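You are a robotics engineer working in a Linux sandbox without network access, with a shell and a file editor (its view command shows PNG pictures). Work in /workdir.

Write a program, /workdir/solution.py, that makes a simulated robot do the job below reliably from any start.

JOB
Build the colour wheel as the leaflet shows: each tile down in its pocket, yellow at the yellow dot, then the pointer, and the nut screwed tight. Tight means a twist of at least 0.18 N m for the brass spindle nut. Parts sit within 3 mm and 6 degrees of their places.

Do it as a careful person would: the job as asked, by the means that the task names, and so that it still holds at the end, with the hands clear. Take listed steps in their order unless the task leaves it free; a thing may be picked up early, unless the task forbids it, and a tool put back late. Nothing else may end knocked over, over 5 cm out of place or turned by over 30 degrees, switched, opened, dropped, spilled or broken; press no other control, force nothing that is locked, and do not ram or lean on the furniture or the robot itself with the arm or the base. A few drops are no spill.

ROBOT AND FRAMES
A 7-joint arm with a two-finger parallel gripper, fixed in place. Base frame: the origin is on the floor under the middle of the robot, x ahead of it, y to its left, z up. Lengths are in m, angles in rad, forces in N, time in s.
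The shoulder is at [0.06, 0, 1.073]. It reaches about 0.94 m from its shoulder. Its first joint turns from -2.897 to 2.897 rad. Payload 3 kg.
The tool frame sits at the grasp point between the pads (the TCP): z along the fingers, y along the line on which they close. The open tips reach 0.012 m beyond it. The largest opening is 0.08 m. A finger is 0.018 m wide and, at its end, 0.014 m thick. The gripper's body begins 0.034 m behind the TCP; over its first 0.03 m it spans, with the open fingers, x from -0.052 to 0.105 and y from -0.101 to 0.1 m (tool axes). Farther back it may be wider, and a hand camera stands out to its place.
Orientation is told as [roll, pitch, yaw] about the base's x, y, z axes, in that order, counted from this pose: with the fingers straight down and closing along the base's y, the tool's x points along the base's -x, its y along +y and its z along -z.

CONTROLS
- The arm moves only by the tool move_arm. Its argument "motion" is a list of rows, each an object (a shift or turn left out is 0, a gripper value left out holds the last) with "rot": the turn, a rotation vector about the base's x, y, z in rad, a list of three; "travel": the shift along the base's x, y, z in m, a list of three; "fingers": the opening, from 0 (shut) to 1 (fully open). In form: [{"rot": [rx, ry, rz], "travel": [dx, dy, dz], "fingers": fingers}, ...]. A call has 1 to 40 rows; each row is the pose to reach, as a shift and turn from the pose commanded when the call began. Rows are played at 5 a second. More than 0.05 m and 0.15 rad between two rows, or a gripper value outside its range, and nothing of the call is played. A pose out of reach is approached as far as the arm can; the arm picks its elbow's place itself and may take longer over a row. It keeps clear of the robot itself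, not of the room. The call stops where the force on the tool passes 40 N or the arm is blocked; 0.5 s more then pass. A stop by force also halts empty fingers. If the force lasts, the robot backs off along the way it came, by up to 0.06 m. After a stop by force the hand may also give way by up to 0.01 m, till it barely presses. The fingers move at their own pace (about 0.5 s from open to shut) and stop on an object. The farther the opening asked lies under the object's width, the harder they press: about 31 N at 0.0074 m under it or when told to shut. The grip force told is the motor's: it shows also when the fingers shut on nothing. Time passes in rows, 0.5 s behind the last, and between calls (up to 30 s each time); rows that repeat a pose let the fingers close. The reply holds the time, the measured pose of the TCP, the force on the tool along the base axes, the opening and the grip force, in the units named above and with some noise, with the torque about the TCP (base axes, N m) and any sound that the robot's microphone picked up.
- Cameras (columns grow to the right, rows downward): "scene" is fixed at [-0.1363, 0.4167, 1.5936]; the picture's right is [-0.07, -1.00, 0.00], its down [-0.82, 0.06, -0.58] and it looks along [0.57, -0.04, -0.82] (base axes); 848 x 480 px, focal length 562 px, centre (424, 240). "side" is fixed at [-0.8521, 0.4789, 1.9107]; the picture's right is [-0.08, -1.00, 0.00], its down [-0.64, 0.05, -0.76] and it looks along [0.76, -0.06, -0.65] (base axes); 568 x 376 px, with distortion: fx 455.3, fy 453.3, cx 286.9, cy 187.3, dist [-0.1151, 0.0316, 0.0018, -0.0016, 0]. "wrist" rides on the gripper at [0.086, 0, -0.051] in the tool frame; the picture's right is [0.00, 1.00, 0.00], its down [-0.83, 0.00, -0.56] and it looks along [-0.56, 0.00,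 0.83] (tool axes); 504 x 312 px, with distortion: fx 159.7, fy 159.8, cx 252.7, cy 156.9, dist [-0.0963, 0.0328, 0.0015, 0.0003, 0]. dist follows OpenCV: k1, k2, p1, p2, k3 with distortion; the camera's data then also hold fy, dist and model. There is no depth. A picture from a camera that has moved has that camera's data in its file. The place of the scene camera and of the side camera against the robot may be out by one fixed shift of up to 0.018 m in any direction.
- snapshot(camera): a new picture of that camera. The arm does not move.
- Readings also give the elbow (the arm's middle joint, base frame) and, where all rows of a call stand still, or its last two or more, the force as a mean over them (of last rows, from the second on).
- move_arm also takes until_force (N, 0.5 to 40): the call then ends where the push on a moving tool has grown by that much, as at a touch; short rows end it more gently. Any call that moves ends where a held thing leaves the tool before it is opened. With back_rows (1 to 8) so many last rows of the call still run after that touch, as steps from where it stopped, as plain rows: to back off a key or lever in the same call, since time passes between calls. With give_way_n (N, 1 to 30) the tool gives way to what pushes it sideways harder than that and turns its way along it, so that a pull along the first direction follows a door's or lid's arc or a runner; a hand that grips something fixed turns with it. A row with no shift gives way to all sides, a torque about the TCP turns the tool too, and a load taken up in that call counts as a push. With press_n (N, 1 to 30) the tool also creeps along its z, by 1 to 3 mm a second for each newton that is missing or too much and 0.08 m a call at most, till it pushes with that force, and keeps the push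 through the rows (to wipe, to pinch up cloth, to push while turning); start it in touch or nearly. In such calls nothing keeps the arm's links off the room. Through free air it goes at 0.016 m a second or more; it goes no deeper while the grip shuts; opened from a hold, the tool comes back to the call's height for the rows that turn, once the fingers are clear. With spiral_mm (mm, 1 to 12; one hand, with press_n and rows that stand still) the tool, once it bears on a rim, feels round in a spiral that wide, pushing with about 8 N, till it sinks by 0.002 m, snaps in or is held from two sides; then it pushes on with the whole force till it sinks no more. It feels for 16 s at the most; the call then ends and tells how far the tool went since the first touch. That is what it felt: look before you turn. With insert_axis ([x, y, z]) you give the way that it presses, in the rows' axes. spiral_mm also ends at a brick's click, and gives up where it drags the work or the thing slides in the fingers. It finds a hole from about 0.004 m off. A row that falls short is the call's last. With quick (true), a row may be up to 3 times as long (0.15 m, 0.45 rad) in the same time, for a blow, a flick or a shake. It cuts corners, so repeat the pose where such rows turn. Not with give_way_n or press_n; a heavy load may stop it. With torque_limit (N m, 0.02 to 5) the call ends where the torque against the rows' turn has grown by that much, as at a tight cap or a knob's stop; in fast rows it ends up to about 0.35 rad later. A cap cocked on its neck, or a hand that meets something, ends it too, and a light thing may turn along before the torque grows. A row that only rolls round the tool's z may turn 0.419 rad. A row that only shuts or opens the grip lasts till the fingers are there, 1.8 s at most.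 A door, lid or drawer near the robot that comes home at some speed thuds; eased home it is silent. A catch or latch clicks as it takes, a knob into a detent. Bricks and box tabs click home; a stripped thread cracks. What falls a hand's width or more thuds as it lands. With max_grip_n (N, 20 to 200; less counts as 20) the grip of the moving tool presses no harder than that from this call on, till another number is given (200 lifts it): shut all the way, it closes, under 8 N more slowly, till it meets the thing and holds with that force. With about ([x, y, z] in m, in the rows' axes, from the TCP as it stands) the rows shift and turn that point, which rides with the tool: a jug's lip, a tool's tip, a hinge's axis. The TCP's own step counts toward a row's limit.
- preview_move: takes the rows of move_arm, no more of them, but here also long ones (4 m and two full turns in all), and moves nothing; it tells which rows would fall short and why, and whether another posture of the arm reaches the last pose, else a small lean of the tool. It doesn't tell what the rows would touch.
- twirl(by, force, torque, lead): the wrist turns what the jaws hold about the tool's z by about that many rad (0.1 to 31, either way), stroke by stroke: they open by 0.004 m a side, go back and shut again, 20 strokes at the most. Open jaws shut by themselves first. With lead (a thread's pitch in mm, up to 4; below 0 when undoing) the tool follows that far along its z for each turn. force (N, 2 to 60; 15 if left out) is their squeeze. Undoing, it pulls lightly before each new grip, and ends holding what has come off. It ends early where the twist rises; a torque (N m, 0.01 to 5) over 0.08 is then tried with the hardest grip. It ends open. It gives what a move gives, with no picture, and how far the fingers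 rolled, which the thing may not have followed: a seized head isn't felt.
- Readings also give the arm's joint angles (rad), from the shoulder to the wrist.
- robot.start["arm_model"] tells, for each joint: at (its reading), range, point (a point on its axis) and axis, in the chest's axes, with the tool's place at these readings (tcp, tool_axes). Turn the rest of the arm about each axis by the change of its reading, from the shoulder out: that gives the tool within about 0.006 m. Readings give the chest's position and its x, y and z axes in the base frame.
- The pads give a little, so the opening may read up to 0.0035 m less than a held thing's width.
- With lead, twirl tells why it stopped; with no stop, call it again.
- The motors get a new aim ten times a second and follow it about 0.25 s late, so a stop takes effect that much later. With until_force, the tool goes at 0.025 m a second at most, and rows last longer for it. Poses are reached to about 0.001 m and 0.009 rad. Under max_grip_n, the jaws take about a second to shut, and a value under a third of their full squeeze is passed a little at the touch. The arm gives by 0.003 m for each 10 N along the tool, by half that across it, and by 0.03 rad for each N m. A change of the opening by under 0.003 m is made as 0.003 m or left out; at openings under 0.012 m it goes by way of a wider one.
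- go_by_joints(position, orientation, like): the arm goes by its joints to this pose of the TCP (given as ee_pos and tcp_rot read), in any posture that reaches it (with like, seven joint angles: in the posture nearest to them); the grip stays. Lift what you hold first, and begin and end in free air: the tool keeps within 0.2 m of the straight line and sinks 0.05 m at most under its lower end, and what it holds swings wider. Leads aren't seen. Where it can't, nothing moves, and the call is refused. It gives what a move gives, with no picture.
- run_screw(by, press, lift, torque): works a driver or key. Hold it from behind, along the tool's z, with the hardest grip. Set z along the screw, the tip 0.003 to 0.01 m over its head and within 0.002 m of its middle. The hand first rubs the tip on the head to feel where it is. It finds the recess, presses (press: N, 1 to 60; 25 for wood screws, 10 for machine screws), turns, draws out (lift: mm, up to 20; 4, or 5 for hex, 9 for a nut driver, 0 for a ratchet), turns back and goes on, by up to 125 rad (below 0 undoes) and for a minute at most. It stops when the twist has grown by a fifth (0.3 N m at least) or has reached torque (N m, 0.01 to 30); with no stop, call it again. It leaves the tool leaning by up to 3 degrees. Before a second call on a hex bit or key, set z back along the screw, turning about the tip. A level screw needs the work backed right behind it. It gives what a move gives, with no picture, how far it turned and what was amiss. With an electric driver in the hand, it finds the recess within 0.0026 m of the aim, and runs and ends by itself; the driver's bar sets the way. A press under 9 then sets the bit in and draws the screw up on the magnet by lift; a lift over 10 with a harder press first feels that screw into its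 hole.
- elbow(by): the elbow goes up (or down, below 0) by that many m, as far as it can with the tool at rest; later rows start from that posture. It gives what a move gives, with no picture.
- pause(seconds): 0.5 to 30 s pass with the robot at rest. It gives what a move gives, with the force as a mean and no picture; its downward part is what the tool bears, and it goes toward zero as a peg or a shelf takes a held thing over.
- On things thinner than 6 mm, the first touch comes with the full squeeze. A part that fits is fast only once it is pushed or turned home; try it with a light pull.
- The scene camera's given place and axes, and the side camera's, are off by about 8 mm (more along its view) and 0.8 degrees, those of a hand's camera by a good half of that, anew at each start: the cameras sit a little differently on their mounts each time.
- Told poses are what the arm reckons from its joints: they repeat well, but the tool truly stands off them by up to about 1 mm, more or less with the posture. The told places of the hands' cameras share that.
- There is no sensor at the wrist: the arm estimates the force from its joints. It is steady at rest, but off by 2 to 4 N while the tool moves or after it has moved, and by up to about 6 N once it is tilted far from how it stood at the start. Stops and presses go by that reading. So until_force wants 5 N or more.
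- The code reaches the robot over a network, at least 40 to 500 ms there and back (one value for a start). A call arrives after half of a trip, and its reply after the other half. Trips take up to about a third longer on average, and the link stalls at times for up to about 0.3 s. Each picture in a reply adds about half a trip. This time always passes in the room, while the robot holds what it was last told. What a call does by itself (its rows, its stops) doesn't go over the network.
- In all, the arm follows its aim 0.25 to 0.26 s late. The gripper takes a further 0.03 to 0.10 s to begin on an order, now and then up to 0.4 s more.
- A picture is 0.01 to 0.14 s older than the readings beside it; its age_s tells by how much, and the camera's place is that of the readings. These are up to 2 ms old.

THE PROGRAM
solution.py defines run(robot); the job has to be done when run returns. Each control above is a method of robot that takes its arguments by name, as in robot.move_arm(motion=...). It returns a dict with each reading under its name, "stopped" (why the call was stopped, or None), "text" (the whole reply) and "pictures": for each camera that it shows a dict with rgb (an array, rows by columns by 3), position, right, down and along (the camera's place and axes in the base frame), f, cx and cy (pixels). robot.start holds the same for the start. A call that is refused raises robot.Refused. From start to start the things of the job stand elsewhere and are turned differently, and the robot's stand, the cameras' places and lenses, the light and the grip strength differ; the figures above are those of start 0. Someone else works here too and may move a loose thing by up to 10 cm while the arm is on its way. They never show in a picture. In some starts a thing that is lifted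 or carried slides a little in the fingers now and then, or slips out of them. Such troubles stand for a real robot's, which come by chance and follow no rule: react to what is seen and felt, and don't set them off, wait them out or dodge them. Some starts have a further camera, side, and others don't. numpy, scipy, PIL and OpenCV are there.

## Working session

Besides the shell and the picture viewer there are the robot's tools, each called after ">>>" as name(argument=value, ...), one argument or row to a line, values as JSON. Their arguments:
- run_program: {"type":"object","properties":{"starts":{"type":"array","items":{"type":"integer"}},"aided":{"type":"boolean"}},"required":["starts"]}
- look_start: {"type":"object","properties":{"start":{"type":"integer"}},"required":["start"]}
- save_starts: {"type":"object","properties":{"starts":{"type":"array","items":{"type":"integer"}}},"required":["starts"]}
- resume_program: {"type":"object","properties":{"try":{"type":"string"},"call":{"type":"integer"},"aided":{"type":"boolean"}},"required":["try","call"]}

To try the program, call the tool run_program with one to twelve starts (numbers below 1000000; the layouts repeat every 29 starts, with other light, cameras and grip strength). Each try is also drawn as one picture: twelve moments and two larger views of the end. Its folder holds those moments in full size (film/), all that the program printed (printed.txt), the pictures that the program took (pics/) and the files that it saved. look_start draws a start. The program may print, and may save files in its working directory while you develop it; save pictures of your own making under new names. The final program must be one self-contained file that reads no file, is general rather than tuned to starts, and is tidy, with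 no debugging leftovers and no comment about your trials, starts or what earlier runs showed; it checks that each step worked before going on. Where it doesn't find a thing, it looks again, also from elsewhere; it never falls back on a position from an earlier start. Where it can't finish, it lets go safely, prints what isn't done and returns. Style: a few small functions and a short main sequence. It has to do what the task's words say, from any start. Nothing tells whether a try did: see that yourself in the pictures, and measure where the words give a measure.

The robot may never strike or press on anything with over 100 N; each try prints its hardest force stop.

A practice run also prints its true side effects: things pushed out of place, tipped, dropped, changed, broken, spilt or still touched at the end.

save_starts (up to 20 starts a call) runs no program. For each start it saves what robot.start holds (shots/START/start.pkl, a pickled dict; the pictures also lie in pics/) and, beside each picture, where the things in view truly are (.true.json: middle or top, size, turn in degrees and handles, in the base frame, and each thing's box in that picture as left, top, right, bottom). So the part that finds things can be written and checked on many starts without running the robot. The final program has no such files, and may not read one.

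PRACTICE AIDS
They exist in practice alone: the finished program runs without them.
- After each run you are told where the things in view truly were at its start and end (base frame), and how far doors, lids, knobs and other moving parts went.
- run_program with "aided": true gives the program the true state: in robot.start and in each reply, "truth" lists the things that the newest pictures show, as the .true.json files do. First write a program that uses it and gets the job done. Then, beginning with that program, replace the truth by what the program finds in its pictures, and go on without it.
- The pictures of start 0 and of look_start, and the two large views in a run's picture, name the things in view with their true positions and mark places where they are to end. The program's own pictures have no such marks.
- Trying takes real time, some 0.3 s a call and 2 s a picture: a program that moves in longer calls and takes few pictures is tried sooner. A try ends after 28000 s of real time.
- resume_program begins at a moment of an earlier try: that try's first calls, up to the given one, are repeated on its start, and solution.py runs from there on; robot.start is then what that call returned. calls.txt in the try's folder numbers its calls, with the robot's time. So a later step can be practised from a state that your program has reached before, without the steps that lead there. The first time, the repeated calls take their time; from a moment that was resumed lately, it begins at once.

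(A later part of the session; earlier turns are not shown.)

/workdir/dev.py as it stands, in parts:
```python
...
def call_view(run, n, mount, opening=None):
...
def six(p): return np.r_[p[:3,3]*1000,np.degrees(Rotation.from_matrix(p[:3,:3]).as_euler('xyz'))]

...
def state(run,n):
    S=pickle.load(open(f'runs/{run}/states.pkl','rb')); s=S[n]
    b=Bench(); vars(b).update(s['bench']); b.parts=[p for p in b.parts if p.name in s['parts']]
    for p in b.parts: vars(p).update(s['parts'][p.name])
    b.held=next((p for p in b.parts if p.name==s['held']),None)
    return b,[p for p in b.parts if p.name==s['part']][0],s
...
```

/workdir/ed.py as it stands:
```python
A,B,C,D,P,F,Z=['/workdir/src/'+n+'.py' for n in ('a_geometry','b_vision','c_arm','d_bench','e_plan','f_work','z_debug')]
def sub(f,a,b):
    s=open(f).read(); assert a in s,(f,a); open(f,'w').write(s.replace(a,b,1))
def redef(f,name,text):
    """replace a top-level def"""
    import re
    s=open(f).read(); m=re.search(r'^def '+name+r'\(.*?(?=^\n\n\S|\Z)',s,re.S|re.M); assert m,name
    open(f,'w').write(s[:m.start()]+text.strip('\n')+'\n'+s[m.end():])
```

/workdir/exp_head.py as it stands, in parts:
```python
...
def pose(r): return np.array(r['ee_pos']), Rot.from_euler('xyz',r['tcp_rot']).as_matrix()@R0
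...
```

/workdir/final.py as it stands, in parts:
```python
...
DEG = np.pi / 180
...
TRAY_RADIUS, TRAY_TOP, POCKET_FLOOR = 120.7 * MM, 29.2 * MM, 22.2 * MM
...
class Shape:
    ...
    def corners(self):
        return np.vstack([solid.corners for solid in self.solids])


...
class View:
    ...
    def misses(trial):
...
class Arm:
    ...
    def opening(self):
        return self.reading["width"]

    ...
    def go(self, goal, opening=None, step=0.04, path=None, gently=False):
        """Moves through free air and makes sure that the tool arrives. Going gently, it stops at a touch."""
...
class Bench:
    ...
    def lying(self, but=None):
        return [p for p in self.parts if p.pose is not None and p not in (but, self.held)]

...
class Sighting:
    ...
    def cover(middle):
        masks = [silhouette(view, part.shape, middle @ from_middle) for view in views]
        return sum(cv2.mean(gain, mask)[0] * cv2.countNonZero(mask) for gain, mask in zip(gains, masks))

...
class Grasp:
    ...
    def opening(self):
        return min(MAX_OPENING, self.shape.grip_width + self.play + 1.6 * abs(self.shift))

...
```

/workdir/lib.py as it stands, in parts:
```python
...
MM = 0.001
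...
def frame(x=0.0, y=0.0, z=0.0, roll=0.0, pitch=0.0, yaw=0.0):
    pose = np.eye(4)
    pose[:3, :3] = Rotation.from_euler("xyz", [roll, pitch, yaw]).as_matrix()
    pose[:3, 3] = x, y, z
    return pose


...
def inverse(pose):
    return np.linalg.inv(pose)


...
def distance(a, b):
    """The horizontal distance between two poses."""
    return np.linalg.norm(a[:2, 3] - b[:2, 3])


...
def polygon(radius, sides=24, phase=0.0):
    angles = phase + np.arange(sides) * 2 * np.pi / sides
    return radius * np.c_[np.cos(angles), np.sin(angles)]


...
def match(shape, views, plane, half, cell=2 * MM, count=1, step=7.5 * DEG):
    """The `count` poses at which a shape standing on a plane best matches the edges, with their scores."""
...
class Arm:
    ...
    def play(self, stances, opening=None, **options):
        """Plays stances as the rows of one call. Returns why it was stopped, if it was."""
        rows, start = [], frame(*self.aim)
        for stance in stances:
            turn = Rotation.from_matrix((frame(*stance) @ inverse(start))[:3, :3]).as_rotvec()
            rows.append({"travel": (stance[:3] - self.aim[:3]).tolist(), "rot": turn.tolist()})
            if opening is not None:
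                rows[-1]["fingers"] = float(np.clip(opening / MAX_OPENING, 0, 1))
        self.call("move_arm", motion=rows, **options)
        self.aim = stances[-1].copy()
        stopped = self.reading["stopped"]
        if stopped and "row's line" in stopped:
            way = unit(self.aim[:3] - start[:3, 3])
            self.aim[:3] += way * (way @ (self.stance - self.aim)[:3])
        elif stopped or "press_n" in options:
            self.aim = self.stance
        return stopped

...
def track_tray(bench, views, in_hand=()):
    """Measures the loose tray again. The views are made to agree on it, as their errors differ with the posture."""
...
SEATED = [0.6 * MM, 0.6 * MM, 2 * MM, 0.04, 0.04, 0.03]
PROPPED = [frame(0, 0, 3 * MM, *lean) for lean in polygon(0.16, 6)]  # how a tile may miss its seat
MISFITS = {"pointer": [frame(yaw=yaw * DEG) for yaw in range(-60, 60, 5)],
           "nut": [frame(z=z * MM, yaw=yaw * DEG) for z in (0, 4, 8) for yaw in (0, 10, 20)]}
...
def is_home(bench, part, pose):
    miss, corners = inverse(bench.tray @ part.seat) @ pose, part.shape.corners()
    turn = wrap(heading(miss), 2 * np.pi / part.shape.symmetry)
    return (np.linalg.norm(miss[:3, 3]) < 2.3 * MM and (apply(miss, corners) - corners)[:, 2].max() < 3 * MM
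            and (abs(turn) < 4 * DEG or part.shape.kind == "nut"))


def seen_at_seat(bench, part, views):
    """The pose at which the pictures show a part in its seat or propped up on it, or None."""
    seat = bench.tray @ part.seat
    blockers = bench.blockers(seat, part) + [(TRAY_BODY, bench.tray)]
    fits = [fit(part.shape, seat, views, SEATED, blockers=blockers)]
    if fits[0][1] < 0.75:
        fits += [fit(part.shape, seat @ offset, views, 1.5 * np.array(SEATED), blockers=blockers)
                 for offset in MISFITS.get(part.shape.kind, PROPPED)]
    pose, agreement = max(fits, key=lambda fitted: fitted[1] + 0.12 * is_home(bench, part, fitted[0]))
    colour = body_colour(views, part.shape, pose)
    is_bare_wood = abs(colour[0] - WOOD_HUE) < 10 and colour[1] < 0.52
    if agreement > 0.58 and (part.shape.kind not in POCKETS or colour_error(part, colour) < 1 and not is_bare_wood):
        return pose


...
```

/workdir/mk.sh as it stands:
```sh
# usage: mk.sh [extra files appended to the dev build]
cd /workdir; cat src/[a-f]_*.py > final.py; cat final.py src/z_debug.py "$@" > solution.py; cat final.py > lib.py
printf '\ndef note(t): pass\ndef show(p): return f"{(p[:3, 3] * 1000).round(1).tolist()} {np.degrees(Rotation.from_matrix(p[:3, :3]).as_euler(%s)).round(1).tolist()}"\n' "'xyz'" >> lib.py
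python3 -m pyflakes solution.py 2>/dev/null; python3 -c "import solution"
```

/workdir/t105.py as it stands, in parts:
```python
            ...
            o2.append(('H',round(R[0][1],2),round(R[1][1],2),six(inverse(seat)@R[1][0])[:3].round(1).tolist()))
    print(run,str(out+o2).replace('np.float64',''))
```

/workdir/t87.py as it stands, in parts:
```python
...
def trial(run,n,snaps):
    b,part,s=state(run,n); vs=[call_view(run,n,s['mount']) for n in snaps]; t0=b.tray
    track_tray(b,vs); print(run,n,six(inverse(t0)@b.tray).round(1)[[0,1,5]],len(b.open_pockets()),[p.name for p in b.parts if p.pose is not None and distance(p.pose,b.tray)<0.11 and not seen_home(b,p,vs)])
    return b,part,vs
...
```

View /workdir/v/a.png

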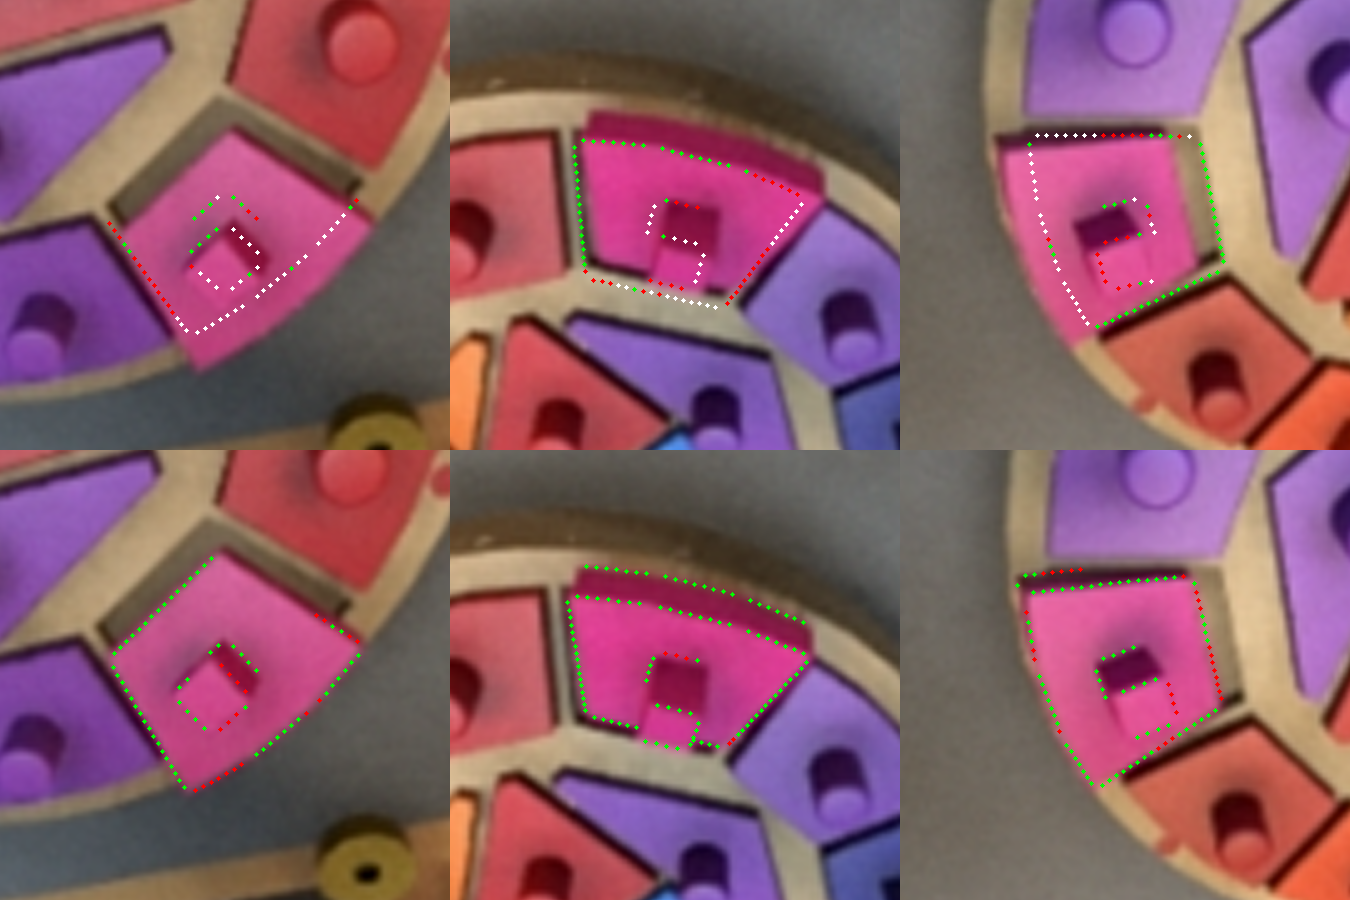

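```bash
cd /workdir && sed -n 442,458p runs/030_start69/log.txt | sed -e 's/ q=\[[^]]*\]//' -e 's/np.float64//g' -e 's/move_arm/mv/' | cut -c1-210; cat > t111.py <<'E'
import glob,re,numpy as np,collections
R=collections.defaultdict(list)
for f in sorted(glob.glob('runs/02[69]_*/log.txt')+glob.glob('runs/030_*/log.txt')):
    L=open(f).read().split('\n'); n=0
    for i,l in enumerate(L):
        if 'snap wrist' in l: n+=1
        if l.startswith(('STATE','GRIP','PICKED')): n=0
        if l.startswith('HOME?'):
            m=re.match(r'HOME\? (.*) ([YN]) ([\d.]+)',l); kind=m[1].split()[-2] if 'tile' in m[1] else m[1]
            R[(kind,min(n,2),m[2])].append((float(m[3]),f[5:16],m[1].split()[0]))
for k in sorted(R):
    r=sorted(R[k]); print(k,len(r),'median',r[len(r)//2][0],[f'{a} {b[-2:]} {c}' for a,b,c in (r[:7] if k[2]=='Y' else r[-5:])])
E
python3 t111.py
```

```text
PICKED magenta ring tile [180.0, 0.0] 0 w=0.0114
#293 mv 18  t=544.3 p=[0.5886, -0.0462, 0.83] r=[0.005, -0.001, 0.522] F=[-0.9, 0.4, 0.0] Tz=-0.18 w=0.0114  
#294 snap wrist
GRIP magenta ring tile 0.57/0.78 [-2.1, -0.2, 2.0] [-0.0, -0.2, 1.3]
  tray [0.1, -0.0, -0.3] [0.0, 0.0, 0.4]
#295 mv 1  t=547.2 p=[0.5875, -0.0487, 0.8287] r=[0.001, 0.007, 0.546] F=[-0.9, -0.4, -0.1] Tz=-0.08 w=0.0114  
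#296 mv 2  t=548.3 p=[0.5874, -0.0485, 0.8028] r=[0.001, 0.007, 0.546] F=[-1.9, -0.7, -0.6] Tz=-0.17 w=0.0114  
#297 mv 4  t=549.8 p=[0.5873, -0.0487, 0.7965] r=[0.001, 0.007, 0.546] F=[-1.0, -0.9, 0.5] Tz=-0.1 w=0.0114  
#298 mv 3  t=551.1 p=[0.5882, -0.0478, 0.7951] r=[0.0, 0.009, 0.546] F=[-2.3, 0.1, 8.9] Tz=-0.13 w=0.0114  
SPIRAL stopped in row 5: it sank and bears again, or is held from two sides; the commanded pose is now the measured one
#299 mv 5 {'press_n': 8, 'spiral_mm': 3} t=560.1 p=[0.5851, -0.0475, 0.7929] r=[-0.002, 0.002, 0.55] F=[-1.5, -0.5, -0.4] Tz=-0.26 w=0.0114 STOP stopped in row 5: it sank and bears again, or is held from two si
#300 mv 1  t=561.1 p=[0.5852, -0.0474, 0.7927] r=[-0.002, 0.002, 0.55] F=[-1.9, -0.1, -0.3] Tz=-0.22 w=0.0213  
#301 mv 3  t=562.4 p=[0.5852, -0.0476, 0.8323] r=[-0.003, 0.002, 0.55] F=[-2.0, -0.5, -0.6] Tz=-0.2 w=0.0213  
#302 snap wrist
  tray [-0.7, -0.7, 0.1] [0.0, 0.0, 0.5]
HOME? magenta ring tile Y 0.76 [0.1, -1.0, 0.9] [1.2, -1.1, -0.6]
STATE 302 vermilion ring tile try 1
('kite', 1, 'Y') 110 median 0.9 ['0.71 69 yellow', '0.73 55 yellow', '0.74 77 yellow', '0.75 64 yellow', '0.77 29 yellow', '0.78 11 yellow', '0.79 76 yellow']
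('kite', 2, 'Y') 162 median 0.83 ['0.64 77 red', '0.67 29 red', '0.68 74 red', '0.69 54 red', '0.69 57 red', '0.69 57 red', '0.69 29 red']
('nut', 2, 'Y') 34 median 0.91 ['0.83 55 nut', '0.84 65 nut', '0.84 66 nut', '0.86 54 nut', '0.88 84 nut', '0.89 63 nut', '0.89 67 nut']
('pointer', 1, 'Y') 34 median 0.76 ['0.65 85 pointer', '0.68 70 pointer', '0.69 66 pointer', '0.7 56 pointer', '0.7 80 pointer', '0.71 55 pointer', '0.71 61 pointer']
('ring', 1, 'N') 10 median 0.73 ['0.73 87 yellow', '0.74 57 indigo', '0.79 63 yellow', '0.83 29 lime', '0.83 81 magenta']
('ring', 1, 'Y') 436 median 0.89 ['0.63 80 teal', '0.66 68 indigo', '0.66 79 indigo', '0.67 83 magenta', '0.68 76 magenta', '0.68 70 yellow', '0.7 62 red']
('ring', 2, 'N') 30 median 0.49 ['0.67 29 lime', '0.68 81 magenta', '0.81 56 red', '0.82 29 vermilion', '0.86 29 vermilion']
('ring', 2, 'Y') 649 median 0.87 ['0.58 29 orange', '0.59 29 orange', '0.59 69 magenta', '0.6 69 magenta', '0.61 69 magenta', '0.63 69 magenta', '0.65 69 indigo']
('triangle', 1, 'Y') 108 median 0.89 ['0.75 29 orange', '0.79 70 orange', '0.81 86 green', '0.83 56 violet', '0.83 65 green', '0.84 60 violet', '0.84 11 green']
('triangle', 2, 'N') 1 median 0.67 ['0.67 29 orange']
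('triangle', 2, 'Y') 162 median 0.85 ['0.71 79 violet', '0.72 86 violet', '0.73 29 violet', '0.74 63 violet', '0.76 57 orange', '0.76 64 violet', '0.76 74 violet']
```

```bash
cd /workdir && python3 - <<'E'
from ed import *
sub(F,'''PROPPED = [frame(0, 0, 3 * MM, *lean) for lean in polygon(0.16, 6)]  # how a tile may miss its seat
''','''PROPPED = [frame(shift * x, shift * y, 3 * MM + shift / 4, lean * y, -lean * x)  # how a tile may miss its seat
           for shift, lean in ((0, 0.16), (4 * MM, 0.2), (8 * MM, 0.24)) for x, y in polygon(1, 8)]
''')
sub(F,'if fits[0][1] < 0.75:','if fits[0][1] < 0.8:')
E
sh mk.sh; cat > t112.py <<'E'
from dev import *
import re
def looks(run):
    L=open(f'runs/{run}/log.txt').read().split('\n'); snaps=[]
    for i,l in enumerate(L):
        if 'snap wrist' in l: snaps.append(int(l.split()[0][1:]))
        if l.startswith(('STATE','GRIP','PICKED')): snaps=[]
        if l.startswith('HOME?') and snaps:
            H=[]
            for x in L[i:]:
                if x.startswith('HOME?'): H.append(re.match(r'HOME\? (.*) ([YN]) ([\d.]+)',x).groups())
                elif not x.startswith('  fit'): break
            st=[int(x.split()[1]) for x in L[i:] if x.startswith('STATE')]
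            if st: yield snaps[-3:],st[0],H
            snaps=[]
if __name__=='__main__':
  for run in sys.argv[1:]:
    t=time.time()
    for snaps,st,H in looks(run):
        H=[h for h in H if 'tile' in h[0] and (float(h[2])<0.82 or h[1]=='N')]
        if not H: continue
        b,part,s=state(run,st); vs=[call_view(run,n,s['mount']) for n in snaps]
        for name,yn,a in H:
            p=[p for p in b.parts if p.name==name][0]
            if p.pose is None or distance(p.pose,b.tray@p.seat)>20*MM: p.pose=b.tray@p.seat
        try: track_tray(b,vs)
        except Trouble: print(run,snaps,'NO TRAY'); continue
        for name,yn,a in H:
            p=[p for p in b.parts if p.name==name][0]; pose=seen_at_seat(b,p,vs); new='Y' if pose is not None and is_home(b,p,pose) else 'N'
            if new!=yn or (run=='030_start69' and 'magenta' in name): print(run,snaps,name,yn,a,'->',new,pose is not None and six(inverse(b.tray@p.seat)@pose).round(1),flush=True)
E
(python3 t112.py $(cd runs; ls -d 030_*) > o0.txt 2>&1 & python3 t112.py $(cd runs; ls -d 029_*) > o1.txt 2>&1; wait); cat o0.txt o1.txt
```

```text
030_start69 [302] magenta ring tile Y 0.76 -> Y [ 0.1 -0.9  0.9  1.2 -1.  -0.5]
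030_start69 [393, 395, 399] magenta ring tile N 0.52 -> N [  8.3  -1.8   4.   -0.7 -12.7  -0.2]
030_start69 [401, 403, 405] magenta ring tile Y 0.59 -> N [  8.2  -1.7   4.9  -0.5 -14.9   0.4]
030_start69 [407, 409, 411] magenta ring tile N 0.44 -> N [  8.2  -2.    3.9  -1.7 -12.5  -0.2]
030_start69 [413, 415, 417] magenta ring tile Y 0.63 -> N [  8.2  -1.8   4.9  -1.  -15.1   0.4]
030_start69 [419, 421, 423] magenta ring tile N 0.49 -> N [  8.1  -2.2   4.1  -1.9 -12.6  -0.2]
030_start69 [425, 427, 429] magenta ring tile Y 0.61 -> N [  8.2  -1.7   4.9  -0.5 -15.    0. ]
030_start69 [431, 433, 435] magenta ring tile N 0.47 -> N [  8.2  -1.9   4.   -1.2 -12.7  -0.1]
030_start69 [437, 439, 441] magenta ring tile N 0.53 -> N [  8.2  -1.5   5.    0.1 -14.8   0.2]
030_start69 [474, 476, 478] magenta ring tile Y 0.60 -> N [  8.1  -1.7   4.8  -0.4 -14.9   0.2]
030_start69 [480, 482, 484] magenta ring tile N 0.46 -> N [  8.3  -1.8   4.1  -0.7 -12.9  -0.1]
030_start69 [486, 488, 490] magenta ring tile N 0.57 -> N [  7.7  -1.7   4.5  -0.3 -14.4   0.1]
030_start87 [208] yellow ring tile N 0.73 -> Y [ 0.9  0.7  1.5 -0.4 -4.  -0.5]
029_start29 [504, 506, 508] orange ring tile Y 0.59 -> N [  6.   -2.    3.9  -0.6 -13.3  -0.5]
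029_start29 [553, 555, 557] orange ring tile Y 0.58 -> N [  5.9  -2.2   4.   -1.  -13.6  -0.5]
029_start65 [331] magenta ring tile Y 0.74 -> N [-1.8 -2.4  3.5 -5.3  8.7  2.3]
```

```bash
cd /workdir && awk 'length>120 {print FILENAME": "FNR": "$0}' src/[a-f]_*.py; python3 - <<'E'
import ast,re,collections
src=open('final.py').read(); t=ast.parse(src)
names=[]
for n in t.body:
    if isinstance(n,(ast.FunctionDef,ast.ClassDef)):
        names.append(n.name)
        if isinstance(n,ast.ClassDef): names+=[m.name for m in n.body if isinstance(m,ast.FunctionDef)]
    elif isinstance(n,ast.Assign):
        names+=[x.id for tg in n.targets for x in ast.walk(tg) if isinstance(x,ast.Name)]
    elif isinstance(n,(ast.Import,ast.ImportFrom)): names+=[a.asname or a.name for a in n.names]
print('unused',[n for n in names if len(re.findall(r'\b'+n+r'\b',src))<2])
print('dups',[n for n,c in collections.Counter(names).items() if c>1])
for f in ast.walk(t):
    if isinstance(f,ast.FunctionDef):
        st={x.id for x in ast.walk(f) if isinstance(x,ast.Name) and isinstance(x.ctx,ast.Store)}|{a.arg for a in f.args.args}
        ld={x.id for x in ast.walk(f) if isinstance(x,ast.Name) and isinstance(x.ctx,ast.Load)}
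        u=st-ld-{'_','self'}
        if u: print(f.name,u)
        if f.end_lineno-f.lineno>28: print('long',f.name,f.end_lineno-f.lineno)
E
grep -nE "open\(|pickle|truth|start ?[0-9]|trial|TODO" final.py
```

```text
src/b_vision.py: 184:         np.add.at(kernel, (cells[:, 1], cells[:, 0]), ((shape.key[:, 3] + 1j * shape.key[:, 4]) * np.exp(1j * yaw)) ** 2)
src/b_vision.py: 190:         found.append((plane @ frame(column * cell - half, row * cell - half, yaw=best_yaw[row, column]), best[row, column]))
src/c_arm.py: 78:     """The frames of the hand, the wrist and the forearm, each with its boxes. The fingers count if they have an opening."""
src/d_bench.py: 295:     leans = [(0, 0)] + [(lean * DEG, k * 2 * np.pi / count) for lean, count in ((13, 6), (26, 12)) for k in range(count)]
src/d_bench.py: 307:     """Looks near its last place for a part that leans, is overturned or lies on other things. Returns its pose or None."""
src/d_bench.py: 337:     places = np.array([p.pose[:2, 3] for p in bench.lying()] + list(bench.tray[:2, 3] + polygon(TRAY_RADIUS - 20 * MM, 36)))
src/e_plan.py: 172:     """The grip as if the part lay flat where it is let go. An overturned one is stood up as far as the hand can lean."""
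src/f_work.py: 228:     """Takes hold of the nut and tries to turn it on. A tight one stops the wrist, or the fingers ride over its corners."""
unused []
dups ['__init__', 'tool', 'opening', 'widths']
long find_edges 31
long fit 34
tool {'shut'}
363:    def misses(trial):
364:        moved = pivot @ frame(*trial[:6]) @ local
366:            remounted = mount @ frame(*trial[6:])
826:        best = max(best, (agreement, fitted, views[0].mount), key=lambda trial: trial[0])
980:            trial = best[1] @ frame(*random.normal(0, spread, 6) * [3 * MM, 3 * MM, 3 * MM, 0.15, 0.15, 0.15])
981:            best = max(best, (cover(trial), trial), key=lambda scored: scored[0])
```

```bash
cd /workdir && python3 - <<'E'
from ed import *
sub(B,'''        np.add.at(kernel, (cells[:, 1], cells[:, 0]), ((shape.key[:, 3] + 1j * shape.key[:, 4]) * np.exp(1j * yaw)) ** 2)
''','''        normals = (shape.key[:, 3] + 1j * shape.key[:, 4]) * np.exp(1j * yaw)
        np.add.at(kernel, (cells[:, 1], cells[:, 0]), normals ** 2)
''')
sub(B,'''        found.append((plane @ frame(column * cell - half, row * cell - half, yaw=best_yaw[row, column]), best[row, column]))
''','''        pose = plane @ frame(column * cell - half, row * cell - half, yaw=best_yaw[row, column])
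        found.append((pose, best[row, column]))
''')
sub(C,'''"""The frames of the hand, the wrist and the forearm, each with its boxes. The fingers count if they have an opening."""''','''"""The frames of the hand, the wrist and the forearm, each with its boxes. Given an opening, the fingers count."""''')
sub(D,'''    leans = [(0, 0)] + [(lean * DEG, k * 2 * np.pi / count) for lean, count in ((13, 6), (26, 12)) for k in range(count)]
''','''    leans = [(lean * DEG, k * 2 * np.pi / count) for lean, count in ((0, 1), (13, 6), (26, 12)) for k in range(count)]
''')
sub(D,'''"""Looks near its last place for a part that leans, is overturned or lies on other things. Returns its pose or None."""''','''"""The pose of a part that leans, is overturned or lies on other things near its last place, or None."""''')
sub(D,'''    places = np.array([p.pose[:2, 3] for p in bench.lying()] + list(bench.tray[:2, 3] + polygon(TRAY_RADIUS - 20 * MM, 36)))
''','''    round_the_tray = bench.tray[:2, 3] + polygon(TRAY_RADIUS - 20 * MM, 36)
    places = np.array([*(p.pose[:2, 3] for p in bench.lying()), *round_the_tray])
''')
sub(P,'''"""The grip as if the part lay flat where it is let go. An overturned one is stood up as far as the hand can lean."""''','''"""The grip as if the part lay flat where it is let go. An overturned one is stood up as far as the hand leans."""''')
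sub(F,'''"""Takes hold of the nut and tries to turn it on. A tight one stops the wrist, or the fingers ride over its corners."""''','''"""Grips the nut and tries to turn it on. A tight one stops the wrist, or the fingers ride over its corners."""''')
sub(B,'''    def misses(trial):
        moved = pivot @ frame(*trial[:6]) @ local''','''    def misses(offsets):
        moved = pivot @ frame(*offsets[:6]) @ local''')
sub(B,'frame(*trial[6:])','frame(*offsets[6:])')
sub(D,'key=lambda trial: trial[0]','key=lambda scored: scored[0]')
sub(D,'trial = best[1] @','moved = best[1] @')
sub(D,'(cover(trial), trial)','(cover(moved), moved)')
E
sh mk.sh; awk 'length>120' final.py | wc -l; grep -n trial final.py; python3 -c "import final"; python3 t112.py 030_start69 | head -2
```

```text
0
030_start69 [302] magenta ring tile Y 0.76 -> Y [ 0.1 -0.9  0.9  1.2 -1.  -0.5]
030_start69 [393, 395, 399] magenta ring tile N 0.52 -> N [  8.3  -1.8   4.   -0.7 -12.7  -0.2]
Traceback (most recent call last):
  File "/workdir/t112.py", line 30, in <module>
    if new!=yn or (run=='030_start69' and 'magenta' in name): print(run,snaps,name,yn,a,'->',new,pose is not None and six(inverse(b.tray@p.seat)@pose).round(1),flush=True)
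                                                              ~~~~~^^^^^^^^^^^^^^^^^^^^^^^^^^^^^^^^^^^^^^^^^^^^^^^^^^^^^^^^^^^^^^^^^^^^^^^^^^^^^^^^^^^^^^^^^^^^^^^^^^^^^^^^
BrokenPipeError: [Errno 32] Broken pipe
Exception ignored on flushing sys.stdout:
BrokenPipeError: [Errno 32] Broken pipe
```

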